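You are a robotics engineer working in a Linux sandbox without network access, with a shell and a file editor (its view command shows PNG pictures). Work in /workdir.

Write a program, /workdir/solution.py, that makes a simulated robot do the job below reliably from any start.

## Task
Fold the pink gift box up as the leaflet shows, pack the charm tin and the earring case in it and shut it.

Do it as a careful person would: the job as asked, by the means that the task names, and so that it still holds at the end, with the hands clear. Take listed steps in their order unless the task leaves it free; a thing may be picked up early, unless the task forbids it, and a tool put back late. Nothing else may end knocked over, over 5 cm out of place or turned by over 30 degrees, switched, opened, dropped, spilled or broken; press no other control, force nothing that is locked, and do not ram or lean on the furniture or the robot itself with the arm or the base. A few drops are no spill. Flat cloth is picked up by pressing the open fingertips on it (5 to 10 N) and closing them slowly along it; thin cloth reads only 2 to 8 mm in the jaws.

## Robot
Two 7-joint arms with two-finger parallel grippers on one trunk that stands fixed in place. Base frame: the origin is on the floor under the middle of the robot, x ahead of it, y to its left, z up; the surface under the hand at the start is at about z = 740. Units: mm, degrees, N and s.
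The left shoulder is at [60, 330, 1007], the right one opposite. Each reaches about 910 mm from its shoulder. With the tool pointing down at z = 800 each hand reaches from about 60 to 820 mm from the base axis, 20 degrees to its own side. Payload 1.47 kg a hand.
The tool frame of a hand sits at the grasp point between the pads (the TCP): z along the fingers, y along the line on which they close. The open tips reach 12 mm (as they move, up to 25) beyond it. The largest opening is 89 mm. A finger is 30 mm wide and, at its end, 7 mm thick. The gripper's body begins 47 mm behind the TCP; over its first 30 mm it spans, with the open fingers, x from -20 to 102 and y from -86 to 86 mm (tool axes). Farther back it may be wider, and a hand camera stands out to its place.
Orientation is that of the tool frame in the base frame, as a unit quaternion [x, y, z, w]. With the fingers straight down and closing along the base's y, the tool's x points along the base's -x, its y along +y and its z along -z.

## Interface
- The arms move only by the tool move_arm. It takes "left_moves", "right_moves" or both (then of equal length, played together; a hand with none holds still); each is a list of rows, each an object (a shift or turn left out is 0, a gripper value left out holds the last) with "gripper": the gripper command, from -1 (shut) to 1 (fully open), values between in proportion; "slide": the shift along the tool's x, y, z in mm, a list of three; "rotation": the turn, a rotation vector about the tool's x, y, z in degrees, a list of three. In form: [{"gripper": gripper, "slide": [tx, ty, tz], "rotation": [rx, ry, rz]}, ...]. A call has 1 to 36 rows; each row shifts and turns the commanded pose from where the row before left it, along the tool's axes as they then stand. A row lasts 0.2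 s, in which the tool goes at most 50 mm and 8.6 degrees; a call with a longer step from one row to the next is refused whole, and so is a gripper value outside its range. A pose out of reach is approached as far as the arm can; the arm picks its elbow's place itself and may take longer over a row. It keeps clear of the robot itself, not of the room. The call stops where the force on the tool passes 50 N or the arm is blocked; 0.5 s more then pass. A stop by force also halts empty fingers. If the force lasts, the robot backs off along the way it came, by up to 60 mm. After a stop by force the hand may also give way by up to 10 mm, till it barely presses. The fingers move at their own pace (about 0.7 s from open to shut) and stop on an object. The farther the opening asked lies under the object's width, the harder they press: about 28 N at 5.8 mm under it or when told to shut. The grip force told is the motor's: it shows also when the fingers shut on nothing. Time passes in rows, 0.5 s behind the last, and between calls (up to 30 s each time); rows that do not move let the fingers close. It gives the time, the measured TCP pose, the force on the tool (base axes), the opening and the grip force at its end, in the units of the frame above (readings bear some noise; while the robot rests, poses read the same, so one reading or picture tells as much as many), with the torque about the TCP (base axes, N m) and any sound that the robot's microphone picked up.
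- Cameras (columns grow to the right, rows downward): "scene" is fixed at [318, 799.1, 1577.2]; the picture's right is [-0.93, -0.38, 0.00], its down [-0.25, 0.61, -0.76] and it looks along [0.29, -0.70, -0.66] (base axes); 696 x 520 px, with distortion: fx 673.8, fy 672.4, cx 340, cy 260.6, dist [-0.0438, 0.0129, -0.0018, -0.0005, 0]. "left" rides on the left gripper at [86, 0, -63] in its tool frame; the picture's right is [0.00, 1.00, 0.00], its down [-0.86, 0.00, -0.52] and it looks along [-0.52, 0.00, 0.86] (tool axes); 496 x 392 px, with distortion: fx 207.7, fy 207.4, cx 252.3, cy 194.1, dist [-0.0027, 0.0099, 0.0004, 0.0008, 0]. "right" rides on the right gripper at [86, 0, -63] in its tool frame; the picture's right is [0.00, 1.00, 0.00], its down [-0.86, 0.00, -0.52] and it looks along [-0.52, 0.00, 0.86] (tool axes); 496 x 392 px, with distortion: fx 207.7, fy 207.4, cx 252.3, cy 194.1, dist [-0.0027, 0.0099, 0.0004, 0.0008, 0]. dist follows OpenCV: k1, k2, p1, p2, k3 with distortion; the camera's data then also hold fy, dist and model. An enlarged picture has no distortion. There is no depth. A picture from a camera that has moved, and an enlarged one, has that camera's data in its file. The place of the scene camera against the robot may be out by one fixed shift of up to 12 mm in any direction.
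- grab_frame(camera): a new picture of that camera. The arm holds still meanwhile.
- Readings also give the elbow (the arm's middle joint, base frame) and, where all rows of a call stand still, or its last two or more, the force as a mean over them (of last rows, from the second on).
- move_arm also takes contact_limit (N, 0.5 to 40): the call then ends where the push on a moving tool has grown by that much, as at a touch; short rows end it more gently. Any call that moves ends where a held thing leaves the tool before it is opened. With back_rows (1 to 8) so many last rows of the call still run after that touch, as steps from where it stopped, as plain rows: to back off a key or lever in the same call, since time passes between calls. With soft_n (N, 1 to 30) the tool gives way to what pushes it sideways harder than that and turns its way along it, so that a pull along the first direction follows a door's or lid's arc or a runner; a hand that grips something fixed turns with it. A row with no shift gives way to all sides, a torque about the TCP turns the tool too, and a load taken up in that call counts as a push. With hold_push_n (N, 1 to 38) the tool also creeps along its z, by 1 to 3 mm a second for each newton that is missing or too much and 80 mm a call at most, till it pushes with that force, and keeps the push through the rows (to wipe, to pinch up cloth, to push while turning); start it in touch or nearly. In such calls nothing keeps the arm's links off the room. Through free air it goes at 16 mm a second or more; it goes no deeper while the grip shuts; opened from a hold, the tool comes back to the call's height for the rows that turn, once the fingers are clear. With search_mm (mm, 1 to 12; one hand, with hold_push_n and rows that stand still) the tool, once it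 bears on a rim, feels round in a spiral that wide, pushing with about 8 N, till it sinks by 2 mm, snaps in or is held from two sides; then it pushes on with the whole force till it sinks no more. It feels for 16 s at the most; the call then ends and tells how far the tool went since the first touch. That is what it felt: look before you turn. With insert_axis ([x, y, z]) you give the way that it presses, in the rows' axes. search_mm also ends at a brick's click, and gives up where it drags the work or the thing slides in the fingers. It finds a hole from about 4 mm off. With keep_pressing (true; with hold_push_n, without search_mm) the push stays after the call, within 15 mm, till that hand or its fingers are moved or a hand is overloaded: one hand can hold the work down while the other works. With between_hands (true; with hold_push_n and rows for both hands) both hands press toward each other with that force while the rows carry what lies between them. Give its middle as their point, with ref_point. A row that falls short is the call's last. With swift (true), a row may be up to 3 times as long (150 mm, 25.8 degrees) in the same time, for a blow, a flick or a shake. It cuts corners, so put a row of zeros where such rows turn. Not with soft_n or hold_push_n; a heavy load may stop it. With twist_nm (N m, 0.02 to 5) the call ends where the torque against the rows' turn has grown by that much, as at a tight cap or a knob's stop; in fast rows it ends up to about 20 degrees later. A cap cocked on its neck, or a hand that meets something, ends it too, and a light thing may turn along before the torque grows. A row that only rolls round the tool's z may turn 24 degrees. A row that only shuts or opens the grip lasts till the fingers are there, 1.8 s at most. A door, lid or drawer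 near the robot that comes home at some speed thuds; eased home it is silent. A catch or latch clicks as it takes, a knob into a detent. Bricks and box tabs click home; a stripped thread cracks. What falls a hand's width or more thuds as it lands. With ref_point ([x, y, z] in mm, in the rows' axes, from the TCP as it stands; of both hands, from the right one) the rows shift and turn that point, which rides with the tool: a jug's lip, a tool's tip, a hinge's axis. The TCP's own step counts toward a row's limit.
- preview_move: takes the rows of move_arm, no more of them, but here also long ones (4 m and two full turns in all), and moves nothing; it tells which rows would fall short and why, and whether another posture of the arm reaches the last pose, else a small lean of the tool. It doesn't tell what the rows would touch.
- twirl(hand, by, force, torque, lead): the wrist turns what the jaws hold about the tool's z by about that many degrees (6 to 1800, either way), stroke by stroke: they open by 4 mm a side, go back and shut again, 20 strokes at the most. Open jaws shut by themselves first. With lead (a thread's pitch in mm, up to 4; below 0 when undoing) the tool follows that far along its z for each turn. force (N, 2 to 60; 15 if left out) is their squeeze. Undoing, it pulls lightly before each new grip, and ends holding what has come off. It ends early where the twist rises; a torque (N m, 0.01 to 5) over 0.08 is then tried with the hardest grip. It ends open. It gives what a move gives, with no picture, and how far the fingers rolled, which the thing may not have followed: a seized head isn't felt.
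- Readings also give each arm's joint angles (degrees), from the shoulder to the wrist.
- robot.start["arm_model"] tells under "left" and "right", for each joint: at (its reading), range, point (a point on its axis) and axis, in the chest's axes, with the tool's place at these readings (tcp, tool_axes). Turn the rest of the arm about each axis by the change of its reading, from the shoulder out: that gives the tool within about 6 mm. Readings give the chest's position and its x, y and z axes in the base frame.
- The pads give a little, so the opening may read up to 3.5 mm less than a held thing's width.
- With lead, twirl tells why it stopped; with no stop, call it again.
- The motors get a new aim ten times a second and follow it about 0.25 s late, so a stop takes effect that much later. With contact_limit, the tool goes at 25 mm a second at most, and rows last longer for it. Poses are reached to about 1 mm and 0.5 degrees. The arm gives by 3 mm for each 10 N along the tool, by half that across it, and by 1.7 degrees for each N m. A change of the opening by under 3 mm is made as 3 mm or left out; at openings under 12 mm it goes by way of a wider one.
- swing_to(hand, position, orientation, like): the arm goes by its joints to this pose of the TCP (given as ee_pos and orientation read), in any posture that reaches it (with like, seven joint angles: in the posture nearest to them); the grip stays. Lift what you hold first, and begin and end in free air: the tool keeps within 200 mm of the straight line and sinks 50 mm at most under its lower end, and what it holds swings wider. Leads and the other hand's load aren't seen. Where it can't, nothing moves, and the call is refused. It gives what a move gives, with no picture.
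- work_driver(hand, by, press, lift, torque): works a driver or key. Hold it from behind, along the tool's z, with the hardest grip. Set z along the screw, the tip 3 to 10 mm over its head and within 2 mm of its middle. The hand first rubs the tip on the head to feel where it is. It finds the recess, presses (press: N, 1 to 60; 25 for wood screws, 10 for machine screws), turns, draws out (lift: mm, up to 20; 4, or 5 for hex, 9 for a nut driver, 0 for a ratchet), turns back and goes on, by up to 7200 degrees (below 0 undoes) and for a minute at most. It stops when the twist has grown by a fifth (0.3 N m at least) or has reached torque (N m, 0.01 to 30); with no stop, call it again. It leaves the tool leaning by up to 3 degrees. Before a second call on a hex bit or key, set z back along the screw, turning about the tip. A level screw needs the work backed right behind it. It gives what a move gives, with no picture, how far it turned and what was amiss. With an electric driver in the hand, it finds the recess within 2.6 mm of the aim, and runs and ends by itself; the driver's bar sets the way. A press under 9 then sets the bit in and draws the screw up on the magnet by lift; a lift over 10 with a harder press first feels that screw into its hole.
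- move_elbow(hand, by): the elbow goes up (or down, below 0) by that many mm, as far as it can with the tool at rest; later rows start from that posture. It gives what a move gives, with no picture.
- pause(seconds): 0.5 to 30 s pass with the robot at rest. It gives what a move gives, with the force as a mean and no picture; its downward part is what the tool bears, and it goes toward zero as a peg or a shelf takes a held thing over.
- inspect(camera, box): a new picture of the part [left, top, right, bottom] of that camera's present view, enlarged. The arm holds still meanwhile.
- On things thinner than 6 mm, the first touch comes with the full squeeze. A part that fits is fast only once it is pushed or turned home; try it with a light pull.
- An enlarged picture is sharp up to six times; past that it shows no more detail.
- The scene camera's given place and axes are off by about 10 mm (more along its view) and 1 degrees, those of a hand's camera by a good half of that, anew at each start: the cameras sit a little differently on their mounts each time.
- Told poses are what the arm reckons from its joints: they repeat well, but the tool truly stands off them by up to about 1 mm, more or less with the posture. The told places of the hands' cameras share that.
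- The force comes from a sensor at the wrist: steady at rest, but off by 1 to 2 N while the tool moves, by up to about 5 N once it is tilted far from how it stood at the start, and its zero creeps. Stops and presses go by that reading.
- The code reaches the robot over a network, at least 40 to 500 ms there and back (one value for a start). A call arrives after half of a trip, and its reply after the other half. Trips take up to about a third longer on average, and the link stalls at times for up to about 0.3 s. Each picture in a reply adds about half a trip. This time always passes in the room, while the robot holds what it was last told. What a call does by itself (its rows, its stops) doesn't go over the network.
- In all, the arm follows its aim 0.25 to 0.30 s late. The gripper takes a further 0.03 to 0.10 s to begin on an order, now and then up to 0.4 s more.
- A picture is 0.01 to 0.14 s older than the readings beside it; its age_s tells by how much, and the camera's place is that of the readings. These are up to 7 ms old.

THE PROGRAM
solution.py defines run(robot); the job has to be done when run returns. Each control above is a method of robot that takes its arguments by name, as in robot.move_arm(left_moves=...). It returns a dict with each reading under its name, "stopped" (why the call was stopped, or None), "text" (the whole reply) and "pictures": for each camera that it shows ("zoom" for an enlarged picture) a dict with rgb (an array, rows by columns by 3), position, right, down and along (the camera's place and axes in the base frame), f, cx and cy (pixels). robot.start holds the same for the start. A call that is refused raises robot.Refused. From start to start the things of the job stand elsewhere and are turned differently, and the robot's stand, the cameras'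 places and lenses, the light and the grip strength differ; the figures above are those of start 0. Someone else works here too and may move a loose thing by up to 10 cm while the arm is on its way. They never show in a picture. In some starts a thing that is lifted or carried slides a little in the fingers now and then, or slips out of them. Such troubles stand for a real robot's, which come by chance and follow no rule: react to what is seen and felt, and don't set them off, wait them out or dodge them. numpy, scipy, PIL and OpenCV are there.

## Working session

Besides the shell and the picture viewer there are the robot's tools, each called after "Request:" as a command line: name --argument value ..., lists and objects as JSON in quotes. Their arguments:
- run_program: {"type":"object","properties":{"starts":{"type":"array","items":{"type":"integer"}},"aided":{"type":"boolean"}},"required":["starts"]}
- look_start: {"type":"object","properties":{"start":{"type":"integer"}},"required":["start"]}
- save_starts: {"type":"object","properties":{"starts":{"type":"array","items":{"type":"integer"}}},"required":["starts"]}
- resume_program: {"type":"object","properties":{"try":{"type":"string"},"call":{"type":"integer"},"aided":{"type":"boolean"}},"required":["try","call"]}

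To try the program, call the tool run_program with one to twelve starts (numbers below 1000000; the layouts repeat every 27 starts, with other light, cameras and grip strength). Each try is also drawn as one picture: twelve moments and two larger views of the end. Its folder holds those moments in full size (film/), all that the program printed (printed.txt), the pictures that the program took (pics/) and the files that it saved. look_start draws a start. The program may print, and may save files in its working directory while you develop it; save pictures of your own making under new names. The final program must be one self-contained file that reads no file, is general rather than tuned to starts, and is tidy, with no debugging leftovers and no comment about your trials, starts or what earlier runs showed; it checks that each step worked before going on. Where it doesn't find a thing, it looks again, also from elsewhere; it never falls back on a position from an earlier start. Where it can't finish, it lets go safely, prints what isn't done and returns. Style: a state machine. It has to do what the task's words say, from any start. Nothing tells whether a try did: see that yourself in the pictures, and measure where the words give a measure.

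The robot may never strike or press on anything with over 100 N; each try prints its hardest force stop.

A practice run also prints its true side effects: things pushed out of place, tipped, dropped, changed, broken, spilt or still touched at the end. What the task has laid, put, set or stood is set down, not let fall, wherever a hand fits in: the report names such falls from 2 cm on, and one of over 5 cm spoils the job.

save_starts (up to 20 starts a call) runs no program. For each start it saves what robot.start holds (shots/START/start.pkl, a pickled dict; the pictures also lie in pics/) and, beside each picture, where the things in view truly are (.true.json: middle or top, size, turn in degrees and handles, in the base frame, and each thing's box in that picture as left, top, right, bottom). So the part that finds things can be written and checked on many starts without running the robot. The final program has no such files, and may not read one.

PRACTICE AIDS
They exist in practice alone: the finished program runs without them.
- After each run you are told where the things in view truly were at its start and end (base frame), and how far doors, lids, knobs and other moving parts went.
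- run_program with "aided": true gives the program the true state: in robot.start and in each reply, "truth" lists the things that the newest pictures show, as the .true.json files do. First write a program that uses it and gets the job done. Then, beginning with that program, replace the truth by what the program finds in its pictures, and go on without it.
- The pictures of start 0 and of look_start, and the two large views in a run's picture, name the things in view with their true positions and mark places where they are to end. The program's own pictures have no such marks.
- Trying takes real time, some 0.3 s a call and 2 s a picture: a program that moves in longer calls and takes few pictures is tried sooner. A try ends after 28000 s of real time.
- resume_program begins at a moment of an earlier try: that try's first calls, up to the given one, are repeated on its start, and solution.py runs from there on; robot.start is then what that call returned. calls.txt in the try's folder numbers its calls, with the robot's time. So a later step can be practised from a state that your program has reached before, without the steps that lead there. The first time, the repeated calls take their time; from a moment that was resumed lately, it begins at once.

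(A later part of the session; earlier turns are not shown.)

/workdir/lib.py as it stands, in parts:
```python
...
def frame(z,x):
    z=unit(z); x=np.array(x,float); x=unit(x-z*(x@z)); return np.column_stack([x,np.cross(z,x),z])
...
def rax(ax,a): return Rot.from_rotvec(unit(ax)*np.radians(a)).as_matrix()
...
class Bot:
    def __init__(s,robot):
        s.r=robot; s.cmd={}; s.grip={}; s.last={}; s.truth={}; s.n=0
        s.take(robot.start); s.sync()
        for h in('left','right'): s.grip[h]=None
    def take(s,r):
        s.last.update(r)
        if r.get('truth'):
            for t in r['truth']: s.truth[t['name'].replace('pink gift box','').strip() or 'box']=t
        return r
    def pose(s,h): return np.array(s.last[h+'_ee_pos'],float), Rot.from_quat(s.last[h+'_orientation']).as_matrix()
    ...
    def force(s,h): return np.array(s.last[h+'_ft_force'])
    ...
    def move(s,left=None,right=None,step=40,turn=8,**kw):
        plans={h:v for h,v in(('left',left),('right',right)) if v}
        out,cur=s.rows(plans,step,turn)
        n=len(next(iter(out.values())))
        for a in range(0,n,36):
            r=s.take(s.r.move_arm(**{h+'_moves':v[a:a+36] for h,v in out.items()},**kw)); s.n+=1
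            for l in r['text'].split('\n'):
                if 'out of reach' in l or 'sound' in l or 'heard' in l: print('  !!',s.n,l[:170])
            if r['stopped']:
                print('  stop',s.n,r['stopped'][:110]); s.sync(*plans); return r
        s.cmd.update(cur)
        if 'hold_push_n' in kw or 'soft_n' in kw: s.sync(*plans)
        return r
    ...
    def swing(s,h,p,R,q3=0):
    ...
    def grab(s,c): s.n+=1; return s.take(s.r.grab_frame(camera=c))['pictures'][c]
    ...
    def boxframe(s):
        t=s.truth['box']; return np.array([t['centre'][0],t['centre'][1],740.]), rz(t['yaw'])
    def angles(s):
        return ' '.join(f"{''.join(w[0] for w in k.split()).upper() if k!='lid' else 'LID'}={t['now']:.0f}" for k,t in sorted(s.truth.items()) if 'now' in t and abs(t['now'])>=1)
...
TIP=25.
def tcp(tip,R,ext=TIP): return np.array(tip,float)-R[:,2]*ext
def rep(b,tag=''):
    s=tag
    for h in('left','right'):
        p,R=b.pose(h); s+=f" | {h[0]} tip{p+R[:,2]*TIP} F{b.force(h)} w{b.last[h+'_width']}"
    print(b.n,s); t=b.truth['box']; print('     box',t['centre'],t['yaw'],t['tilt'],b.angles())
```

Request:
run_program --starts '[23]' --aided true

```text
start 23: the program ran to its end; ended at 15 s after 8 calls; force stops 0; side effects: set box is still touched; picture: runs/007_start23/film.png
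truly, at the start (base frame, mm): pink gift box middle [552.0, 80.0, 741.0], turned -93.0 degrees; charm tin middle [572.0, 283.0, 748.0], turned 99.0 degrees; pink gift box inside top [553.0, 80.0, 743.0], turned -93.0 degrees; earring case middle [591.0, -127.0, 748.0], turned -31.0 degrees; pink gift box right front ear middle [454.0, -23.0, 741.0], turned to -0.0 degrees (shut 90.0, open 0.0); pink gift box right side middle [547.0, -27.0, 741.0], turned to -0.0 degrees (shut 90.0, open 0.0); pink gift box left front ear middle [465.0, 191.0, 741.0], turned to -0.0 degrees (shut 90.0, open 0.0); pink gift box left side middle [557.0, 187.0, 741.0], turned to -0.0 degrees (shut 90.0, open 0.0); pink gift box front wall middle [460.0, 84.0, 741.0], turned to -0.0 degrees (shut 90.0, open 0.0); pink gift box wall top middle [431.0, 86.0, 741.0], turned to -0.0 degrees (shut 90.0, open 0.0); pink gift box inner wall middle [402.0, 87.0, 741.0], turned to -0.0 degrees (shut 90.0, open 0.0); pink gift box right back ear middle [638.0, -31.0, 741.0], turned to 0.0 degrees (shut 90.0, open 0.0); pink gift box left back ear middle [649.0, 182.0, 741.0], turned to 0.0 degrees (shut 90.0, open 0.0); pink gift box back wall middle [644.0, 75.0, 741.0], turned to -0.0 degrees (shut 90.0, open 0.0); pink gift box right lid wing middle [729.0, -25.0, 741.0], turned to 0.0 degrees (shut 90.0, open 0.0); pink gift box lid middle [731.0, 71.0, 741.0], turned to -0.0 degrees (shut 90.0, open 0.0)
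truly, at the end (base frame, mm): pink gift box middle [554.0, 77.0, 741.0], turned -93.0 degrees; charm tin middle [572.0, 283.0, 748.0], turned 99.0 degrees; pink gift box inside top [555.0, 77.0, 743.0], turned -93.0 degrees; earring case middle [591.0, -127.0, 748.0], turned -31.0 degrees; pink gift box right side middle [549.0, -30.0, 741.0], turned to 0.0 degrees (shut 90.0, open 0.0); pink gift box right front ear middle [456.0, -25.0, 742.0], turned to 0.0 degrees (shut 90.0, open 0.0); pink gift box front wall middle [462.0, 82.0, 741.0], turned to 0.0 degrees (shut 90.0, open 0.0); pink gift box back wall middle [646.0, 73.0, 741.0], turned to 0.0 degrees (shut 90.0, open 0.0); pink gift box left side middle [559.0, 185.0, 742.0], turned to 0.0 degrees (shut 90.0, open 0.0); pink gift box wall top middle [433.0, 83.0, 742.0], turned to -0.0 degrees (shut 90.0, open 0.0); pink gift box right back ear middle [640.0, -34.0, 742.0], turned to 0.1 degrees (shut 90.0, open 0.0); pink gift box left back ear middle [650.0, 180.0, 742.0], turned to 0.0 degrees (shut 90.0, open 0.0); pink gift box left front ear middle [466.0, 189.0, 742.0], turned to 0.0 degrees (shut 90.0, open 0.0); pink gift box inner wall middle [404.0, 84.0, 742.0], turned to -0.0 degrees (shut 90.0, open 0.0); pink gift box lid middle [733.0, 69.0, 742.0], turned to -0.0 degrees (shut 90.0, open 0.0); pink gift box left lid wing middle [740.0, 165.0, 742.0], turned to 0.0 degrees (shut 90.0, open 0.0)
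truly, parts that move: pink gift box right front ear turns from 90 (shut) to 0 (open) degrees: -0 at the start, -0 to -0 on the way, 0 at the end; pink gift box right side turns from 90 (shut) to 0 (open) degrees: -0 at the start, -0 to -0 on the way, 0 at the end; pink gift box left front ear turns from 90 (shut) to 0 (open) degrees: -0 at the start, -0 to -0 on the way, 0 at the end; pink gift box left side turns from 90 (shut) to 0 (open) degrees: -0 at the start, -0 to -0 on the way, 0 at the end; pink gift box front wall turns from 90 (shut) to 0 (open) degrees: -0 at the start, -0 to -0 on the way, 0 at the end; pink gift box wall top turns from 90 (shut) to 0 (open) degrees: -0 at the start, -0 to -0 on the way, -0 at the end; pink gift box inner wall turns from 90 (shut) to 0 (open) degrees: -0 at the start, -0 to -0 on the way, -0 at the end; pink gift box right back ear turns from 90 (shut) to 0 (open) degrees: 0 at the start, 0 to 0.1 on the way, 0.1 at the end
2  | l tip[551.3  70.  751.2] F[-0.2 -0.6 -0.2] w0.0 | r tip[514.4 -59.5 747.5] F[ 0.1  0.3 -0.2] w0.0
     box [552.0, 80.0, 741.0] -93.0 0 
  stop 3 stopped in row 6 (left hand): the force on the tool changed by as much as was asked; the commanded pose now li
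3 L touch | l tip[551.7  70.1 744.9] F[ 0.3 -0.4  0.9] w0.0 | r tip[514.8 -59.3 748. ] F[ 0.1  0.  -0.1] w0.0
     box [552.0, 80.0, 741.0] -93.0 0 
4 L press | l tip[553.3  67.8 743.7] F[-3.4  3.4 12.8] w0.0 | r tip[514.6 -59.3 748.1] F[0.1 0.  0. ] w0.0
     box [554.0, 78.0, 741.0] -93.0 0 
  stop 5 stopped in row 9 (right hand): the force on the tool changed by as much as was asked; the commanded pose now l
5 R touch | l tip[553.4  67.7 743.7] F[-3.3  3.2 12.5] w0.0 | r tip[514.3 -58.9 741.7] F[0.3 0.1 0.2] w0.0
     box [554.0, 78.0, 741.0] -93.0 0 
6  | l tip[553.4  67.7 743.7] F[-3.2  3.1 12.7] w0.0 | r tip[514.4 -58.9 741.8] F[-0.1 -0.2  0. ] w0.0
     box [554.0, 77.0, 741.0] -93.0 0 
7  | l tip[553.5  67.7 743.7] F[-3.2  3.1 12.8] w0.0 | r tip[514.2 -58.7 743.1] F[0.1 0.  0.2] w0.0
     box [554.0, 77.0, 741.0] -93.0 0 
[18.5, 30.5, 2.9, 114.1, 41.9, 34.4, -16.8] [27.2, 28.1, 3.8, 114.8, -3.3, 37.1, -143.9]
```

```bash
cd /workdir; sed -i "s/r\['stopped'\]\[:110\]/r['stopped'][:s.msg]/; s/s.truth={}; s.n=0/s.truth={}; s.n=0; s.msg=40/" lib.py
cat > solution.py <<'EOF'
import sys; sys.path.insert(0,'/workdir')
from lib import *
def run(robot):
    b=Bot(robot); o,B=b.boxframe(); b.msg=300
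    W=lambda x,y,z: o+B@np.array([x,y,z])
    RR=frame([0,0,-1],-B[:,1])
    def rr(tag=''):
        p,R=b.pose('right'); print(b.n,tag,B.T@(p+R[:,2]*TIP-o),B.T@np.array(b.last.get('right_mean force',b.force('right'))),b.truth['box']['centre'],b.truth['box']['tilt'],b.angles())
    for z in (1.5,1,0.5,0,-0.5,-1):
        b.move(right=[(tcp(W(142,-10,z),RR),RR)]+[(None,None)]*3); rr(z)
    z=1.0
    for x in (141,140,139,138,137):
        b.move(right=[(tcp(W(x,-10,z),RR),RR)]+[(None,None)]*3); rr(x)
    for a in (3,6,10,15,20,30,40,50,60,70,80,90):
        t=np.radians(a)
        b.move(right=[(tcp(W(81.5+(137-81.5-6.2)*np.cos(t)+6.2,-10,z+min(51*np.sin(t),35)),RR),RR)]+[(None,None)]*3); rr(a)
    b.move(right=[(tcp(W(150,-10,35),RR),RR)]+[(None,None)]*3); rr('rel')
    b.take(robot.pause(seconds=10)); rr()
    b.take(robot.pause(seconds=30)); rr()
EOF
```

```text
(no output)
```

Request:
resume_program --try "runs/007_start23" --call 7 --aided true

```text
start 23: the program ran to its end; ended at 92 s after 26 calls; force stops 0; side effects: set box is still touched; picture: runs/008_start23/film.png
truly, at the start (base frame, mm): pink gift box middle [552.0, 80.0, 741.0], turned -93.0 degrees; charm tin middle [572.0, 283.0, 748.0], turned 99.0 degrees; pink gift box inside top [553.0, 80.0, 743.0], turned -93.0 degrees; earring case middle [591.0, -127.0, 748.0], turned -31.0 degrees; pink gift box right front ear middle [454.0, -23.0, 741.0], turned to -0.0 degrees (shut 90.0, open 0.0); pink gift box right side middle [547.0, -27.0, 741.0], turned to -0.0 degrees (shut 90.0, open 0.0); pink gift box left front ear middle [465.0, 191.0, 741.0], turned to -0.0 degrees (shut 90.0, open 0.0); pink gift box left side middle [557.0, 187.0, 741.0], turned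 to -0.0 degrees (shut 90.0, open 0.0); pink gift box front wall middle [460.0, 84.0, 741.0], turned to -0.0 degrees (shut 90.0, open 0.0); pink gift box wall top middle [431.0, 86.0, 741.0], turned to -0.0 degrees (shut 90.0, open 0.0); pink gift box inner wall middle [402.0, 87.0, 741.0], turned to -0.0 degrees (shut 90.0, open 0.0); pink gift box right back ear middle [638.0, -31.0, 741.0], turned to 0.0 degrees (shut 90.0, open 0.0); pink gift box left back ear middle [649.0, 182.0, 741.0], turned to 0.0 degrees (shut 90.0, open 0.0); pink gift box back wall middle [644.0, 75.0, 741.0], turned to -0.0 degrees (shut 90.0, open 0.0); pink gift box right lid wing middle [729.0, -25.0, 741.0], turned to 0.0 degrees (shut 90.0, open 0.0); pink gift box lid middle [731.0, 71.0, 741.0], turned to -0.0 degrees (shut 90.0, open 0.0)
truly, at the end (base frame, mm): pink gift box middle [554.0, 77.0, 741.0], turned -93.0 degrees; charm tin middle [572.0, 283.0, 748.0], turned 99.0 degrees; pink gift box inside top [556.0, 77.0, 743.0], turned -93.0 degrees; earring case middle [591.0, -127.0, 748.0], turned -31.0 degrees; pink gift box right side middle [549.0, -30.0, 741.0], turned to 0.0 degrees (shut 90.0, open 0.0); pink gift box back wall middle [646.0, 73.0, 741.0], turned to 0.0 degrees (shut 90.0, open 0.0); pink gift box front wall middle [462.0, 81.0, 741.0], turned to 0.0 degrees (shut 90.0, open 0.0); pink gift box right front ear middle [457.0, -26.0, 742.0], turned to 0.0 degrees (shut 90.0, open 0.0); pink gift box left side middle [559.0, 184.0, 742.0], turned to 0.0 degrees (shut 90.0, open 0.0); pink gift box wall top middle [433.0, 82.0, 742.0], turned to -0.0 degrees (shut 90.0, open 0.0); pink gift box right back ear middle [641.0, -34.0, 742.0], turned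 to 0.1 degrees (shut 90.0, open 0.0); pink gift box left back ear middle [651.0, 179.0, 742.0], turned to 0.0 degrees (shut 90.0, open 0.0); pink gift box left front ear middle [467.0, 188.0, 742.0], turned to -0.0 degrees (shut 90.0, open 0.0); pink gift box inner wall middle [405.0, 84.0, 742.0], turned to -0.0 degrees (shut 90.0, open 0.0); pink gift box lid middle [733.0, 69.0, 741.0], turned to -0.0 degrees (shut 90.0, open 0.0); pink gift box left lid wing middle [741.0, 164.0, 742.0], turned to 0.0 degrees (shut 90.0, open 0.0)
truly, parts that move: pink gift box right front ear turns from 90 (shut) to 0 (open) degrees: -0 at the start, -0 to -0 on the way, 0 at the end; pink gift box right side turns from 90 (shut) to 0 (open) degrees: -0 at the start, -0 to -0 on the way, 0 at the end; pink gift box left front ear turns from 90 (shut) to 0 (open) degrees: -0 at the start, -0 to -0 on the way, -0 at the end; pink gift box left side turns from 90 (shut) to 0 (open) degrees: -0 at the start, -0 to -0 on the way, 0 at the end; pink gift box front wall turns from 90 (shut) to 0 (open) degrees: -0 at the start, -0 to -0 on the way, 0 at the end; pink gift box wall top turns from 90 (shut) to 0 (open) degrees: -0 at the start, -0 to -0 on the way, -0 at the end; pink gift box inner wall turns from 90 (shut) to 0 (open) degrees: -0 at the start, -0 to -0 on the way, -0 at the end; pink gift box right back ear turns from 90 (shut) to 0 (open) degrees: 0 at the start, 0 to 0.1 on the way, 0.1 at the end
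1 1.5 [142.6  -9.5   0.8] [-0.1  0.2 -0.1] [554.0, 77.0, 741.0] 0 
2 1 [142.8  -9.6   0.6] [-0.1 -0.1  0.1] [554.0, 77.0, 741.0] 0 
3 0.5 [142.9  -9.8  -0.3] [-0.1 -0.1 -0.1] [554.0, 77.0, 741.0] 0 
4 0 [142.8  -9.7  -0.2] [-0.1 -0.1 -0.1] [554.0, 77.0, 741.0] 0 
5 -0.5 [142.7  -9.7  -0.6] [-0.2  0.5  0.9] [554.0, 77.0, 741.0] 0 
6 -1 [142.7  -9.7  -0.6] [0.1 0.5 2.1] [554.0, 77.0, 741.0] 0 
7 141 [141.4 -10.    0.5] [0. 0. 0.] [554.0, 77.0, 741.0] 0 
8 140 [141.5 -10.1   0.3] [-0.  -0.1 -0.1] [554.0, 77.0, 741.0] 0 
9 139 [140.3  -9.7   0.5] [-0.1 -0.1  0. ] [554.0, 77.0, 741.0] 0 
10 138 [139.3 -10.    0.7] [ 0.  -0.1 -0.1] [554.0, 77.0, 741.0] 0 
11 137 [137.9  -9.2   1.3] [0.6 0.1 1.1] [554.0, 77.0, 741.0] 0 
12 3 [137.8  -9.7   2.9] [ 0.1 -0.1  0.1] [554.0, 77.0, 741.0] 0 
13 6 [138.2 -10.    5.9] [-0.  -0.  -0.1] [554.0, 77.0, 741.0] 0 
14 10 [136.8  -9.8   9.4] [-0.1 -0.1 -0.1] [554.0, 77.0, 741.0] 0 
15 15 [135.7  -9.7  13.3] [-0.  -0.   0.1] [554.0, 77.0, 741.0] 0 
16 20 [135.1 -10.2  17.8] [-0.  0. -0.] [554.0, 77.0, 741.0] 0 
17 30 [131.1  -9.5  25.8] [-0.  -0.   0.1] [554.0, 77.0, 741.0] 0 
18 40 [126.2 -10.   33.2] [-0.1 -0.   0. ] [554.0, 77.0, 741.0] 0 
19 50 [119.9  -9.5  35. ] [-0.1 -0.2 -0. ] [554.0, 77.0, 741.0] 0 
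20 60 [113.   -9.9  35.4] [ 0.  -0.1 -0. ] [554.0, 77.0, 741.0] 0 
21 70 [106.   -9.8  35.5] [-0.1 -0.  -0. ] [554.0, 77.0, 741.0] 0 
22 80 [97.1 -9.4 34.9] [-0.2 -0.  -0. ] [554.0, 77.0, 741.0] 0 
23 90 [88.7 -9.8 35.4] [-0.1 -0.1  0.1] [554.0, 77.0, 741.0] 0 
24 rel [151.1  -9.7  34. ] [ 0.1 -0.1  0. ] [554.0, 77.0, 741.0] 0 
24  [151.   -9.7  34. ] [-0.1 -0.  -0. ] [554.0, 77.0, 741.0] 0 
24  [151.1  -9.7  34. ] [-0.1 -0.1 -0. ] [554.0, 77.0, 741.0] 0
```

```bash
cd /workdir; sed -i "s/^TIP=25./TIP=24.5/" lib.py
cat > solution.py <<'EOF'
import sys; sys.path.insert(0,'/workdir')
from lib import *
def run(robot):
    b=Bot(robot); o,B=b.boxframe(); b.msg=300
    W=lambda x,y,z: o+B@np.array([x,y,z])
    RR=frame([0,0,-1],-B[:,1])
    def rr(tag=''):
        p,R=b.pose('right'); print(b.n,tag,B.T@(p+R[:,2]*TIP-o),B.T@np.array(b.last.get('right_mean force',b.force('right'))),b.truth['box']['centre'][:2],b.angles())
    def go(x,y,z,tag=''):
        b.move(right=[(tcp(W(x,y,z),RR),RR)]+[(None,None)]*3); rr(f'{x:.0f} {z:.1f}')
    b.move(right=[(tcp(W(142,-10,8),RR),RR),(tcp(W(120,-10,8),RR),RR)])
    for z in (4,3,2,1,0,-1): go(120,-10,z)
    b.move(right=[(tcp(W(120,-10,8),RR),RR),(tcp(W(142,-10,8),RR),RR)])
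    go(142,-10,-0.3)
    for x in (139,138,137,136,135,134): go(x,-10,-0.3)
    z=0
    for a in (3,6,10,15,20,30,50,70,90):
        t=np.radians(a)
        go(81.5+(135-81.5-6.2)*np.cos(t)+6.2,-10,z+min(51*np.sin(t),35))
    go(150,-10,35)
    b.take(robot.pause(seconds=10)); rr()
EOF
```

```text
(no output)
```

Request:
resume_program --try "runs/007_start23" --call 7 --aided true

```text
start 23: the program ran to its end; ended at 63 s after 26 calls; force stops 0; side effects: set box is still touched; picture: runs/009_start23/film.png
truly, at the start (base frame, mm): pink gift box middle [552.0, 80.0, 741.0], turned -93.0 degrees; charm tin middle [572.0, 283.0, 748.0], turned 99.0 degrees; pink gift box inside top [553.0, 80.0, 743.0], turned -93.0 degrees; earring case middle [591.0, -127.0, 748.0], turned -31.0 degrees; pink gift box right front ear middle [454.0, -23.0, 741.0], turned to -0.0 degrees (shut 90.0, open 0.0); pink gift box right side middle [547.0, -27.0, 741.0], turned to -0.0 degrees (shut 90.0, open 0.0); pink gift box left front ear middle [465.0, 191.0, 741.0], turned to -0.0 degrees (shut 90.0, open 0.0); pink gift box left side middle [557.0, 187.0, 741.0], turned to -0.0 degrees (shut 90.0, open 0.0); pink gift box front wall middle [460.0, 84.0, 741.0], turned to -0.0 degrees (shut 90.0, open 0.0); pink gift box wall top middle [431.0, 86.0, 741.0], turned to -0.0 degrees (shut 90.0, open 0.0); pink gift box inner wall middle [402.0, 87.0, 741.0], turned to -0.0 degrees (shut 90.0, open 0.0); pink gift box right back ear middle [638.0, -31.0, 741.0], turned to 0.0 degrees (shut 90.0, open 0.0); pink gift box left back ear middle [649.0, 182.0, 741.0], turned to 0.0 degrees (shut 90.0, open 0.0); pink gift box back wall middle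 [644.0, 75.0, 741.0], turned to -0.0 degrees (shut 90.0, open 0.0); pink gift box right lid wing middle [729.0, -25.0, 741.0], turned to 0.0 degrees (shut 90.0, open 0.0); pink gift box lid middle [731.0, 71.0, 741.0], turned to -0.0 degrees (shut 90.0, open 0.0)
truly, at the end (base frame, mm): pink gift box middle [554.0, 77.0, 741.0], turned -93.0 degrees; charm tin middle [572.0, 283.0, 748.0], turned 99.0 degrees; pink gift box inside top [556.0, 77.0, 743.0], turned -93.0 degrees; earring case middle [591.0, -127.0, 748.0], turned -31.0 degrees; pink gift box right side middle [549.0, -30.0, 742.0], turned to 0.3 degrees (shut 90.0, open 0.0); pink gift box back wall middle [646.0, 73.0, 741.0], turned to 0.0 degrees (shut 90.0, open 0.0); pink gift box front wall middle [462.0, 81.0, 741.0], turned to 0.0 degrees (shut 90.0, open 0.0); pink gift box right front ear middle [457.0, -26.0, 742.0], turned to 0.0 degrees (shut 90.0, open 0.0); pink gift box left side middle [559.0, 184.0, 742.0], turned to 0.0 degrees (shut 90.0, open 0.0); pink gift box wall top middle [433.0, 83.0, 742.0], turned to -0.0 degrees (shut 90.0, open 0.0); pink gift box right back ear middle [641.0, -34.0, 742.0], turned to 0.1 degrees (shut 90.0, open 0.0); pink gift box left back ear middle [651.0, 180.0, 742.0], turned to 0.0 degrees (shut 90.0, open 0.0); pink gift box left front ear middle [467.0, 188.0, 742.0], turned to -0.0 degrees (shut 90.0, open 0.0); pink gift box inner wall middle [405.0, 84.0, 742.0], turned to -0.0 degrees (shut 90.0, open 0.0); pink gift box lid middle [733.0, 69.0, 742.0], turned to -0.0 degrees (shut 90.0, open 0.0); pink gift box left lid wing middle [741.0, 164.0, 742.0], turned to 0.0 degrees (shut 90.0, open 0.0)
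truly, parts that move: pink gift box right front ear turns from 90 (shut) to 0 (open) degrees: -0 at the start, -0 to -0 on the way, 0 at the end; pink gift box right side turns from 90 (shut) to 0 (open) degrees: -0 at the start, -0 to 6.2 on the way, 0.3 at the end; pink gift box left front ear turns from 90 (shut) to 0 (open) degrees: -0 at the start, -0 to -0 on the way, -0 at the end; pink gift box left side turns from 90 (shut) to 0 (open) degrees: -0 at the start, -0 to -0 on the way, 0 at the end; pink gift box front wall turns from 90 (shut) to 0 (open) degrees: -0 at the start, -0 to -0 on the way, 0 at the end; pink gift box wall top turns from 90 (shut) to 0 (open) degrees: -0 at the start, -0 to -0 on the way, -0 at the end; pink gift box inner wall turns from 90 (shut) to 0 (open) degrees: -0 at the start, -0 to -0 on the way, -0 at the end; pink gift box right back ear turns from 90 (shut) to 0 (open) degrees: 0 at the start, 0 to 0.1 on the way, 0.1 at the end
2 120 4.0 [120.9  -9.4   3.4] [-0.1 -0.   0. ] [554.0, 77.0] 
3 120 3.0 [121.   -9.3   2.7] [-0.1  0.2  0.4] [554.0, 77.0] 
4 120 2.0 [121.   -9.3   2.6] [ 0.8 -0.7  3.5] [554.0, 77.0] 
5 120 1.0 [121.   -9.3   2.6] [ 0.9 -0.8  3.7] [554.0, 77.0] 
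6 120 0.0 [121.   -9.3   2.6] [ 1.5 -1.7  5.7] [554.0, 77.0] 
7 120 -1.0 [121.   -9.3   2.5] [ 2.1 -2.6  7.5] [554.0, 77.0] 
9 142 -0.3 [142.3  -9.6   0. ] [ 0.3 -0.5  1.6] [554.0, 77.0] 
10 139 -0.3 [139.6  -9.6   0. ] [1.3 0.3 2.3] [554.0, 77.0] 
11 138 -0.3 [138.7  -9.7  -0.1] [1.6 0.6 2.6] [554.0, 77.0] 
12 137 -0.3 [138.7  -9.7  -0.1] [2.3 0.7 2.7] [554.0, 77.0] 
13 136 -0.3 [138.5  -9.8  -0.1] [ 4.3 -1.1  4.1] [554.0, 77.0] 
14 135 -0.3 [138.5  -9.8  -0.1] [ 5.5 -1.2  4.5] [554.0, 77.0] 
15 134 -0.3 [138.3  -9.7  -0.1] [ 6.7 -1.3  4.9] [554.0, 77.0] 
16 135 2.7 [138.3  -9.8   0.2] [ 4.2  1.1 -0.3] [554.0, 77.0] 
17 135 5.3 [138.3 -10.1   2.6] [ 3.8  1.4 -0.7] [554.0, 77.0] RS=3
18 134 8.9 [138.2 -10.4   5.7] [ 3.5  1.3 -1. ] [554.0, 77.0] RS=6
19 133 13.2 [133.3  -9.9  12.4] [-0.1 -0.1 -0.1] [554.0, 77.0] 
20 132 17.4 [132.2  -9.5  16.5] [ 0.  -0.1 -0.1] [554.0, 77.0] 
21 129 25.5 [128.8  -9.9  24.8] [-0.  -0.1  0. ] [554.0, 77.0] 
22 118 35.0 [119.  -10.2  34. ] [-0.2 -0.1  0. ] [554.0, 77.0] 
23 104 35.0 [105.1  -9.4  34.5] [-0.2  0.  -0.1] [554.0, 77.0] 
24 88 35.0 [87.8 -9.6 34.1] [-0.1 -0.1 -0.1] [554.0, 77.0] 
25 150 35.0 [150.5 -10.   34.7] [ 0.2 -0.1  0.1] [554.0, 77.0] 
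25  [150.5  -9.9  34.6] [ 0. -0.  0.] [554.0, 77.0]
```

```bash
cd /workdir
cat >> lib.py <<'EOF'
def ext(w):
    """tip beyond TCP at opening w"""
    s=lambda w: np.sqrt(max(0,42.0**2-(np.clip(w,0,89)/2-8.5)**2))
    return np.interp(w,[0,20,40,60,75,88.7],[24.5,25.2,23.9,20.8,16.9,12])
def gcmd(w): return float(np.clip(w/88.7*2-1,-1,1))
def hold(b,h,n,rows=4):
    R=b.cmd[h][1]
    return b.move(**{h:[(None,None)]*rows},hold_push_n=n,keep_pressing=True,insert_axis=[float(v) for v in R.T@[0,0,-1]])
EOF
cat > solution.py <<'EOF'
import sys; sys.path.insert(0,'/workdir')
from lib import *
def run(robot):
    b=Bot(robot); o,B=b.boxframe()
    W=lambda x,y,z: o+B@np.array([x,y,z])
    RL=rax(B[:,1],-25)@frame([0,0,-1],B[:,1])
    RR=frame([0,0,-1],-B[:,1])
    b.swing('left',tcp(W(-40,0,150),RL),RL)
    r=b.move(left=[(tcp(W(-40,0,100),RL),RL,-1),(tcp(W(-40,0,8),RL),RL,-1)],right=[(tcp(W(142,-10,100),RR),RR,-1),(tcp(W(142,-10,8),RR),RR,-1)])
    r=b.move(left=[(tcp(W(-40,0,0),RL),RL)],step=2,contact_limit=3)
    hold(b,'left',25); rep(b,'L press')
    def rr(tag=''):
        p,R=b.pose('right'); print(b.n,tag,B.T@(p+R[:,2]*ext(b.last['right_width'])-o),B.T@np.array(b.last.get('right_mean force',b.force('right'))),b.truth['box']['centre'][:2],b.angles())
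    def trial(pre,lean,dlean,amax,step=5):
        def P(a,r,dz=0):
            t=np.radians(a); R=rax(B[:,1],lean+dlean*a/amax)@RR
            c=W(81.5+r*np.cos(t),-10,r*np.sin(t)+dz+max(0,12.5*np.sin(np.radians(lean))))
            yy=R[:,1]*np.sign(R[:,1]@B[:,0])
            return (tcp(c+6.25*yy,R),R)
        b.move(right=[P(0,56,8),P(0,56,-0.8),P(0,50.5-pre,-0.8)],step=6); rr(f'pre{pre} lean{lean} d{dlean}')
        b.move(right=[P(a,50.5-pre) for a in np.arange(step,amax+1,step)]); rr('   up')
        ok=b.truth['right side']['now']>10
        if not ok: b.move(right=[P(0,56,15)])
        return ok,P
    for args in ((7,0,0,25),(10,0,0,25),(10,5,0,25),(10,0,20,25),(10,-4,0,25),(14,0,0,25)):
        ok,P=trial(*args)
        if ok: break
    b.grab('scene')
EOF
```

```text
(no output)
```

Request:
run_program --starts '[23]' --aided true

```text
start 23: the program ran to its end; ended at 13 s after 7 calls; force stops 0; side effects: set box is still touched; set box right side is still touched; picture: runs/010_start23/film.png
truly, at the start (base frame, mm): pink gift box middle [552.0, 80.0, 741.0], turned -93.0 degrees; charm tin middle [572.0, 283.0, 748.0], turned 99.0 degrees; pink gift box inside top [553.0, 80.0, 743.0], turned -93.0 degrees; earring case middle [591.0, -127.0, 748.0], turned -31.0 degrees; pink gift box right front ear middle [454.0, -23.0, 741.0], turned to -0.0 degrees (shut 90.0, open 0.0); pink gift box right side middle [547.0, -27.0, 741.0], turned to -0.0 degrees (shut 90.0, open 0.0); pink gift box left front ear middle [465.0, 191.0, 741.0], turned to -0.0 degrees (shut 90.0, open 0.0); pink gift box left side middle [557.0, 187.0, 741.0], turned to -0.0 degrees (shut 90.0, open 0.0); pink gift box front wall middle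 [460.0, 84.0, 741.0], turned to -0.0 degrees (shut 90.0, open 0.0); pink gift box wall top middle [431.0, 86.0, 741.0], turned to -0.0 degrees (shut 90.0, open 0.0); pink gift box inner wall middle [402.0, 87.0, 741.0], turned to -0.0 degrees (shut 90.0, open 0.0); pink gift box right back ear middle [638.0, -31.0, 741.0], turned to 0.0 degrees (shut 90.0, open 0.0); pink gift box left back ear middle [649.0, 182.0, 741.0], turned to 0.0 degrees (shut 90.0, open 0.0); pink gift box back wall middle [644.0, 75.0, 741.0], turned to -0.0 degrees (shut 90.0, open 0.0); pink gift box right lid wing middle [729.0, -25.0, 741.0], turned to 0.0 degrees (shut 90.0, open 0.0); pink gift box lid middle [731.0, 71.0, 741.0], turned to -0.0 degrees (shut 90.0, open 0.0)
truly, at the end (base frame, mm): pink gift box middle [554.0, 80.0, 741.0], turned -93.0 degrees; charm tin middle [572.0, 283.0, 748.0], turned 99.0 degrees; pink gift box inside top [556.0, 80.0, 743.0], turned -93.0 degrees; earring case middle [591.0, -127.0, 748.0], turned -31.0 degrees; pink gift box right side middle [549.0, -26.0, 749.0], turned to 17.7 degrees (shut 90.0, open 0.0); pink gift box left side middle [560.0, 187.0, 741.0], turned to 0.1 degrees (shut 90.0, open 0.0); pink gift box right front ear middle [457.0, -21.0, 749.0], turned to 0.0 degrees (shut 90.0, open 0.0); pink gift box front wall middle [462.0, 85.0, 742.0], turned to 0.0 degrees (shut 90.0, open 0.0); pink gift box back wall middle [647.0, 75.0, 741.0], turned to 0.1 degrees (shut 90.0, open 0.0); pink gift box left back ear middle [652.0, 182.0, 741.0], turned to 0.1 degrees (shut 90.0, open 0.0); pink gift box left front ear middle [468.0, 191.0, 742.0], turned to 0.0 degrees (shut 90.0, open 0.0); pink gift box right back ear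 middle [641.0, -31.0, 749.0], turned to 0.1 degrees (shut 90.0, open 0.0); pink gift box wall top middle [433.0, 86.0, 742.0], turned to -0.0 degrees (shut 90.0, open 0.0); pink gift box inner wall middle [405.0, 88.0, 742.0], turned to -0.0 degrees (shut 90.0, open 0.0); pink gift box lid middle [734.0, 70.0, 742.0], turned to -0.0 degrees (shut 90.0, open 0.0); pink gift box left lid wing middle [741.0, 166.0, 742.0], turned to 0.0 degrees (shut 90.0, open 0.0)
truly, parts that move: pink gift box right front ear turns from 90 (shut) to 0 (open) degrees: -0 at the start, -0 to -0 on the way, 0 at the end; pink gift box right side turns from 90 (shut) to 0 (open) degrees: -0 at the start, -0 to 17.7 on the way, 17.7 at the end; pink gift box left front ear turns from 90 (shut) to 0 (open) degrees: -0 at the start, -0 to -0 on the way, 0 at the end; pink gift box left side turns from 90 (shut) to 0 (open) degrees: -0 at the start, -0 to 0.1 on the way, 0.1 at the end; pink gift box front wall turns from 90 (shut) to 0 (open) degrees: -0 at the start, -0 to -0 on the way, 0 at the end; pink gift box wall top turns from 90 (shut) to 0 (open) degrees: -0 at the start, -0 to -0 on the way, -0 at the end; pink gift box inner wall turns from 90 (shut) to 0 (open) degrees: -0 at the start, -0 to -0 on the way, -0 at the end; pink gift box right back ear turns from 90 (shut) to 0 (open) degrees: 0 at the start, 0 to 0.1 on the way, 0.1 at the end
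  stop 3 stopped in row 4 (left hand): the force 
4 L press | l tip[555.8 119.5 743.5] F[-9.4  3.3 24.2] w0.0 | r tip[534.1 -61.1 748.1] F[-0.2  0.1  0. ] w0.0
     box [554.0, 79.0, 741.0] -93.0 0 
5 pre7 lean0 d0 [138.6  -9.3  -0.1] [-0.1 -0.1 -0.1] [554.0, 79.0] 
6    up [135.6  -9.2  14.9] [-0.1 -0.1 -0.1] [554.0, 80.0] RS=17
```

```bash
cd /workdir; python3 - <<'EOF'
s=open('/workdir/lib.py').read()
s=s.replace("        s.last.update(r)\n","        if 'time_s' in r: s.last=dict(r)\n")
open('/workdir/lib.py','w').write(s)
EOF
cat > solution.py <<'EOF'
import sys; sys.path.insert(0,'/workdir')
from lib import *
def run(robot):
    b=Bot(robot); o,B=b.boxframe()
    W=lambda x,y,z: o+B@np.array([x,y,z])
    RR=frame([0,0,-1],-B[:,1])
    def rr(tag=''):
        p,R=b.pose('right'); print(b.n,tag,B.T@(p+R[:,2]*ext(b.last['right_width'])-o),B.T@np.array(b.last.get('right_mean force',b.force('right'))),b.truth['box']['centre'][:2],b.angles())
    rr()
    def P(a,r,dz=0):
        t=np.radians(a); R=RR
        c=W(81.5+r*np.cos(t)+6.25,-10,r*np.sin(t)+dz)
        return (tcp(c,R),R)
    b.cmd['right']=P(25,43.5)
    S=[(None,None)]*3
    b.move(right=[P(30,45),P(38,45),P(45,45),P(55,45)]+S); rr()
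    def X(x,z): return (tcp(W(x+6.25,-10,z),RR),RR)
    for x in (104,95,88,83):
        b.move(right=[X(x,35)]+S); rr()
    for x in (88,95,104,115,125,140):
        b.move(right=[X(x,30 if x<100 else 22)]+S); rr()
    b.take(robot.pause(seconds=5)); rr()
    b.take(robot.pause(seconds=30)); rr()
    b.take(robot.pause(seconds=30)); rr()
EOF
```

```text
(no output)
```

Request:
resume_program --try "runs/010_start23" --call 6 --aided true

```text
start 23: the program ran to its end; ended at 98 s after 14 calls; force stops 0; side effects: set box is still touched; picture: runs/011_start23/film.png
truly, at the start (base frame, mm): pink gift box middle [552.0, 80.0, 741.0], turned -93.0 degrees; charm tin middle [572.0, 283.0, 748.0], turned 99.0 degrees; pink gift box inside top [553.0, 80.0, 743.0], turned -93.0 degrees; earring case middle [591.0, -127.0, 748.0], turned -31.0 degrees; pink gift box right front ear middle [454.0, -23.0, 741.0], turned to -0.0 degrees (shut 90.0, open 0.0); pink gift box right side middle [547.0, -27.0, 741.0], turned to -0.0 degrees (shut 90.0, open 0.0); pink gift box left front ear middle [465.0, 191.0, 741.0], turned to -0.0 degrees (shut 90.0, open 0.0); pink gift box left side middle [557.0, 187.0, 741.0], turned to -0.0 degrees (shut 90.0, open 0.0); pink gift box front wall middle [460.0, 84.0, 741.0], turned to -0.0 degrees (shut 90.0, open 0.0); pink gift box wall top middle [431.0, 86.0, 741.0], turned to -0.0 degrees (shut 90.0, open 0.0); pink gift box inner wall middle [402.0, 87.0, 741.0], turned to -0.0 degrees (shut 90.0, open 0.0); pink gift box right back ear middle [638.0, -31.0, 741.0], turned to 0.0 degrees (shut 90.0, open 0.0); pink gift box left back ear middle [649.0, 182.0, 741.0], turned to 0.0 degrees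 (shut 90.0, open 0.0); pink gift box back wall middle [644.0, 75.0, 741.0], turned to -0.0 degrees (shut 90.0, open 0.0); pink gift box right lid wing middle [729.0, -25.0, 741.0], turned to 0.0 degrees (shut 90.0, open 0.0); pink gift box lid middle [731.0, 71.0, 741.0], turned to -0.0 degrees (shut 90.0, open 0.0)
truly, at the end (base frame, mm): pink gift box middle [558.0, 80.0, 741.0], turned -93.0 degrees; charm tin middle [572.0, 283.0, 748.0], turned 99.0 degrees; pink gift box inside top [559.0, 80.0, 743.0], turned -93.0 degrees; earring case middle [591.0, -127.0, 748.0], turned -31.0 degrees; pink gift box right side middle [553.0, -22.0, 757.0], turned to 37.0 degrees (shut 90.0, open 0.0); pink gift box left side middle [562.0, 187.0, 742.0], turned to 0.1 degrees (shut 90.0, open 0.0); pink gift box right front ear middle [461.0, -18.0, 757.0], turned to -0.0 degrees (shut 90.0, open 0.0); pink gift box back wall middle [650.0, 76.0, 742.0], turned to 0.2 degrees (shut 90.0, open 0.0); pink gift box front wall middle [465.0, 84.0, 742.0], turned to 0.2 degrees (shut 90.0, open 0.0); pink gift box left back ear middle [654.0, 183.0, 742.0], turned to 0.2 degrees (shut 90.0, open 0.0); pink gift box left front ear middle [470.0, 191.0, 742.0], turned to 0.0 degrees (shut 90.0, open 0.0); pink gift box right back ear middle [645.0, -26.0, 757.0], turned to 0.1 degrees (shut 90.0, open 0.0); pink gift box wall top middle [437.0, 85.0, 742.0], turned to -0.0 degrees (shut 90.0, open 0.0); pink gift box inner wall middle [408.0, 87.0, 742.0], turned to -0.0 degrees (shut 90.0, open 0.0); pink gift box lid middle [737.0, 72.0, 742.0], turned to -0.2 degrees (shut 90.0, open 0.0); pink gift box left lid wing middle [744.0, 167.0, 742.0], turned to -0.0 degrees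 (shut 90.0, open 0.0)
truly, parts that move: pink gift box right front ear turns from 90 (shut) to 0 (open) degrees: -0 at the start, -0 to -0 on the way, -0 at the end; pink gift box right side turns from 90 (shut) to 0 (open) degrees: -0 at the start, -0 to 90.9 on the way, 37 at the end; pink gift box left front ear turns from 90 (shut) to 0 (open) degrees: -0 at the start, -0 to -0 on the way, 0 at the end; pink gift box left side turns from 90 (shut) to 0 (open) degrees: -0 at the start, -0 to 0.1 on the way, 0.1 at the end; pink gift box front wall turns from 90 (shut) to 0 (open) degrees: -0 at the start, -0 to 0.2 on the way, 0.2 at the end; pink gift box wall top turns from 90 (shut) to 0 (open) degrees: -0 at the start, -0 to -0 on the way, -0 at the end; pink gift box inner wall turns from 90 (shut) to 0 (open) degrees: -0 at the start, -0 to -0 on the way, -0 at the end; pink gift box right back ear turns from 90 (shut) to 0 (open) degrees: 0 at the start, 0 to 0.1 on the way, 0.1 at the end
0  [135.7 -10.9  15.1] [10.1  0.1 -0.6] [554.0, 80.0] RS=17
1  [119.3 -10.9  38.8] [ 8.9 -1.4  5.5] [555.0, 80.0] RS=50
2  [117.9 -10.9  39.1] [12.3 -4.3 10.6] [555.0, 80.0] RS=52
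3  [105.8  -9.1  45.3] [12.2 -6.1 19. ] [556.0, 81.0] RS=67
4  [93.5 -9.2 48.9] [ 6.6 -4.9 21.6] [556.0, 81.0] RS=82
5  [85.8 -9.1 49.9] [ 3.1 -3.8 21.2] [556.0, 81.0] RS=90
6  [89.2 -9.2 44. ] [ 1.5 -3.6 19.8] [556.0, 81.0] RS=91
7  [98.8 -9.  43.4] [ 4.  -4.3 20.1] [556.0, 81.0] RS=80
8  [112.5  -8.8  39.1] [ 13.3 -11.   30.3] [556.0, 81.0] RS=64
9  [127.6  -8.3  25.9] [10.4  0.3  8.6] [556.0, 81.0] RS=38
10  [131.6 -12.   21.2] [-0.2  0.1  0.6] [556.0, 81.0] RS=32
11  [146.6 -12.   21.3] [ 0.1 -0.1 -0.1] [556.0, 81.0] RS=37
11  [146.5 -12.   21.3] [ 0.  -0.1 -0. ] [557.0, 81.0] RS=37
11  [146.6 -12.   21.3] [ 0.  -0.1 -0. ] [557.0, 80.0] RS=37
11  [146.6 -11.9  21.3] [ 0.  -0.1 -0. ] [558.0, 80.0] RS=37
```

```bash
cd /workdir
cat > solution.py <<'EOF'
import sys; sys.path.insert(0,'/workdir')
from lib import *
def run(robot):
    b=Bot(robot); o,B=b.boxframe()
    W=lambda x,y,z: o+B@np.array([x,y,z])
    RR=frame([0,0,-1],-B[:,1])
    def rr(tag=''):
        p,R=b.pose('right'); F=B.T@np.array(b.last.get('right_mean force',b.force('right'))); t=np.radians(b.truth['right side']['now'])
        c=B.T@(p+R[:,2]*TIP+6.25*R[:,1]*np.sign(-R[:,1]@B[:,0])-o)-[81.5,0,1.3]
        print(b.n,tag,c,F,'M=%.0f'%(c[2]*F[0]-c[0]*F[2]),b.angles())
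    def P(a,r,lean=0):
        t=np.radians(a); R=rax(B[:,1],lean)@RR
        c=W(81.5+r*np.cos(t),-10,r*np.sin(t))
        return (tcp(c+6.25*R[:,1]*np.sign(R[:,1]@B[:,0]),R),R)
    b.cmd['right']=P(25,43.5)
    S=[(None,None)]*3
    b.move(right=[P(30,45),P(38,45),P(45,45),P(55,45),P(65,45)]+S); rr()
    b.move(right=[P(65,62)]+S); rr('rel')
    b.move(right=[P(20,70),P(15,62,35),P(18,42,35)]+S); rr()
    for top in (70,100,125,150,172):
        lean=lambda a: float(np.interp(a,[60,120],[35,10]))
        b.move(right=[P(a,42,lean(a)) for a in np.arange(20,top+1,10)]+[P(top,42,lean(top))]+S); rr('top')
        for a in (top-12,top-25,top-40):
            b.move(right=[P(a,42,lean(a))]+S); rr()
        b.move(right=[P(a,42,lean(a)) for a in np.arange(top-40,19,-10)]+S); rr('free')
    b.take(robot.pause(seconds=30)); rr()
EOF
```

```text
(no output)
```

Request:
resume_program --try "runs/010_start23" --call 6 --aided true

```text
start 23: the program ran to its end; ended at 105 s after 29 calls; force stops 0; side effects: set box is still touched; picture: runs/012_start23/film.png
truly, at the start (base frame, mm): pink gift box middle [552.0, 80.0, 741.0], turned -93.0 degrees; charm tin middle [572.0, 283.0, 748.0], turned 99.0 degrees; pink gift box inside top [553.0, 80.0, 743.0], turned -93.0 degrees; earring case middle [591.0, -127.0, 748.0], turned -31.0 degrees; pink gift box right front ear middle [454.0, -23.0, 741.0], turned to -0.0 degrees (shut 90.0, open 0.0); pink gift box right side middle [547.0, -27.0, 741.0], turned to -0.0 degrees (shut 90.0, open 0.0); pink gift box left front ear middle [465.0, 191.0, 741.0], turned to -0.0 degrees (shut 90.0, open 0.0); pink gift box left side middle [557.0, 187.0, 741.0], turned to -0.0 degrees (shut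 90.0, open 0.0); pink gift box front wall middle [460.0, 84.0, 741.0], turned to -0.0 degrees (shut 90.0, open 0.0); pink gift box wall top middle [431.0, 86.0, 741.0], turned to -0.0 degrees (shut 90.0, open 0.0); pink gift box inner wall middle [402.0, 87.0, 741.0], turned to -0.0 degrees (shut 90.0, open 0.0); pink gift box right back ear middle [638.0, -31.0, 741.0], turned to 0.0 degrees (shut 90.0, open 0.0); pink gift box left back ear middle [649.0, 182.0, 741.0], turned to 0.0 degrees (shut 90.0, open 0.0); pink gift box back wall middle [644.0, 75.0, 741.0], turned to -0.0 degrees (shut 90.0, open 0.0); pink gift box right lid wing middle [729.0, -25.0, 741.0], turned to 0.0 degrees (shut 90.0, open 0.0); pink gift box lid middle [731.0, 71.0, 741.0], turned to -0.0 degrees (shut 90.0, open 0.0)
truly, at the end (base frame, mm): pink gift box middle [558.0, 81.0, 741.0], turned -93.0 degrees; charm tin middle [572.0, 283.0, 748.0], turned 99.0 degrees; pink gift box inside top [559.0, 81.0, 743.0], turned -93.0 degrees; earring case middle [591.0, -127.0, 748.0], turned -31.0 degrees; pink gift box right side middle [554.0, -1.0, 767.0], turned to 87.9 degrees (shut 90.0, open 0.0); pink gift box left side middle [563.0, 188.0, 742.0], turned to 0.2 degrees (shut 90.0, open 0.0); pink gift box right front ear middle [466.0, -14.0, 766.0], turned to -36.5 degrees (shut 90.0, open 0.0); pink gift box back wall middle [650.0, 76.0, 741.0], turned to 0.1 degrees (shut 90.0, open 0.0); pink gift box front wall middle [465.0, 86.0, 742.0], turned to 0.1 degrees (shut 90.0, open 0.0); pink gift box left back ear middle [655.0, 183.0, 742.0], turned to 0.1 degrees (shut 90.0, open 0.0); pink gift box right back ear middle [639.0, -23.0, 766.0], turned to -36.5 degrees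 (shut 90.0, open 0.0); pink gift box left front ear middle [471.0, 192.0, 742.0], turned to 0.1 degrees (shut 90.0, open 0.0); pink gift box wall top middle [437.0, 87.0, 742.0], turned to -0.0 degrees (shut 90.0, open 0.0); pink gift box inner wall middle [408.0, 88.0, 742.0], turned to -0.0 degrees (shut 90.0, open 0.0); pink gift box lid middle [737.0, 72.0, 742.0], turned to -0.1 degrees (shut 90.0, open 0.0); pink gift box left lid wing middle [744.0, 168.0, 742.0], turned to 0.0 degrees (shut 90.0, open 0.0)
truly, parts that move: pink gift box right front ear turns from 90 (shut) to 0 (open) degrees: -0 at the start, -76.5 to -0 on the way, -36.5 at the end; pink gift box right side turns from 90 (shut) to 0 (open) degrees: -0 at the start, -0 to 160.7 on the way, 87.9 at the end; pink gift box left front ear turns from 90 (shut) to 0 (open) degrees: -0 at the start, -0 to 0.2 on the way, 0.1 at the end; pink gift box left side turns from 90 (shut) to 0 (open) degrees: -0 at the start, -0 to 0.2 on the way, 0.2 at the end; pink gift box front wall turns from 90 (shut) to 0 (open) degrees: -0 at the start, -0 to 0.2 on the way, 0.1 at the end; pink gift box wall top turns from 90 (shut) to 0 (open) degrees: -0 at the start, -0 to -0 on the way, -0 at the end; pink gift box inner wall turns from 90 (shut) to 0 (open) degrees: -0 at the start, -0 to -0 on the way, -0 at the end; pink gift box right back ear turns from 90 (shut) to 0 (open) degrees: 0 at the start, -76.5 to 0.1 on the way, -36.5 at the end
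1  [ 23.1 -10.7  43.1] [ 8.1 -3.3  8.5] M=153 RS=62
2 rel [ 26.  -12.3  55.3] [-0.1 -0.1 -0.1] M=-4 RS=29
3  [ 44.5 -10.9  13.3] [ 8.4 -1.9  4.6] M=-93 RS=28
4 top [ 15.4 -11.4  39.3] [3.4 0.5 1.6] M=109 RS=68
5  [ 22.7 -12.1  35.4] [2.3 0.5 1.4] M=51 RS=58
6  [ 30.4 -12.1  29.8] [3.4 0.  3. ] M=11 RS=48
7  [ 38.1 -11.9  21.2] [ 5.4 -0.7  4. ] M=-40 RS=35
8 free [ 42.3 -11.9  14.8] [ 7.  -2.2  4.6] M=-90 RS=26
9 top [ -7.3 -11.4  41.7] [1.9 0.7 3.2] M=102 RS=99
10  [  1.2 -12.   42.1] [1.5 0.3 3.3] M=60 RS=88
11  [ 11.  -12.6  40.5] [ 1.7 -0.3  3.4] M=33 RS=75
12  [ 21.5 -12.5  35.9] [ 1.6 -0.1  2.8] M=-2 RS=61
13 free [ 43.  -12.3  14. ] [ 7.6 -2.   5.1] M=-114 RS=26
14 top [-23.5 -12.   34.2] [ 0.9 -0.1  2.9] M=101 RS=124
15  [-16.2 -12.   38.2] [0.5 0.  2.5] M=60 RS=114
16  [ -7.2 -12.   41.1] [ 0.6 -0.3  3.3] M=49 RS=101
17  [  3.7 -12.5  41.7] [ 1.1 -0.7  3.3] M=34 RS=86
18 free [ 41.4 -12.4  18. ] [ 6.6 -3.1  5.9] M=-126 RS=32
19 top [-33.  -11.8  22.8] [ 7.5 -3.7 10.2] M=508 RBE=-18 RFE=-18 RS=143
20  [-29.3 -12.4  27.1] [1.6 1.1 1.9] M=99 RBE=-7 RFE=-7 RS=136
21  [-23.7 -12.3  33.4] [ 1.2 -0.6  0.4] M=48 RBE=-6 RFE=-6 RS=125
22  [-14.6 -12.2  39.7] [0.3 0.7 2.3] M=44 RBE=-6 RFE=-6 RS=109
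23 free [ 39.8 -12.4  13.5] [-0.2  0.1  0.1] M=-8 RBE=-6 RFE=-6 RS=75
24 top [-40.5 -11.3  13.9] [12.2 -7.8 20.8] M=1013 RBE=-76 RFE=-76 RS=161
25  [-39.3 -11.1  16.4] [ 1.5 -0.4  4.9] M=218 RBE=-68 RFE=-68 RS=157
26  [-35.2 -11.9  23. ] [0.4 0.5 1.9] M=77 RBE=-39 RFE=-39 RS=147
27  [-27.1 -12.9  30. ] [ 1.  -0.8  0.8] M=51 RBE=-37 RFE=-37 RS=131
28 free [ 39.2 -12.4  14.5] [-0.1  0.   0.2] M=-10 RBE=-37 RFE=-37 RS=88
28  [ 39.2 -12.4  14.5] [-0.1  0.   0.3] M=-14 RBE=-36 RFE=-36 RS=88
```

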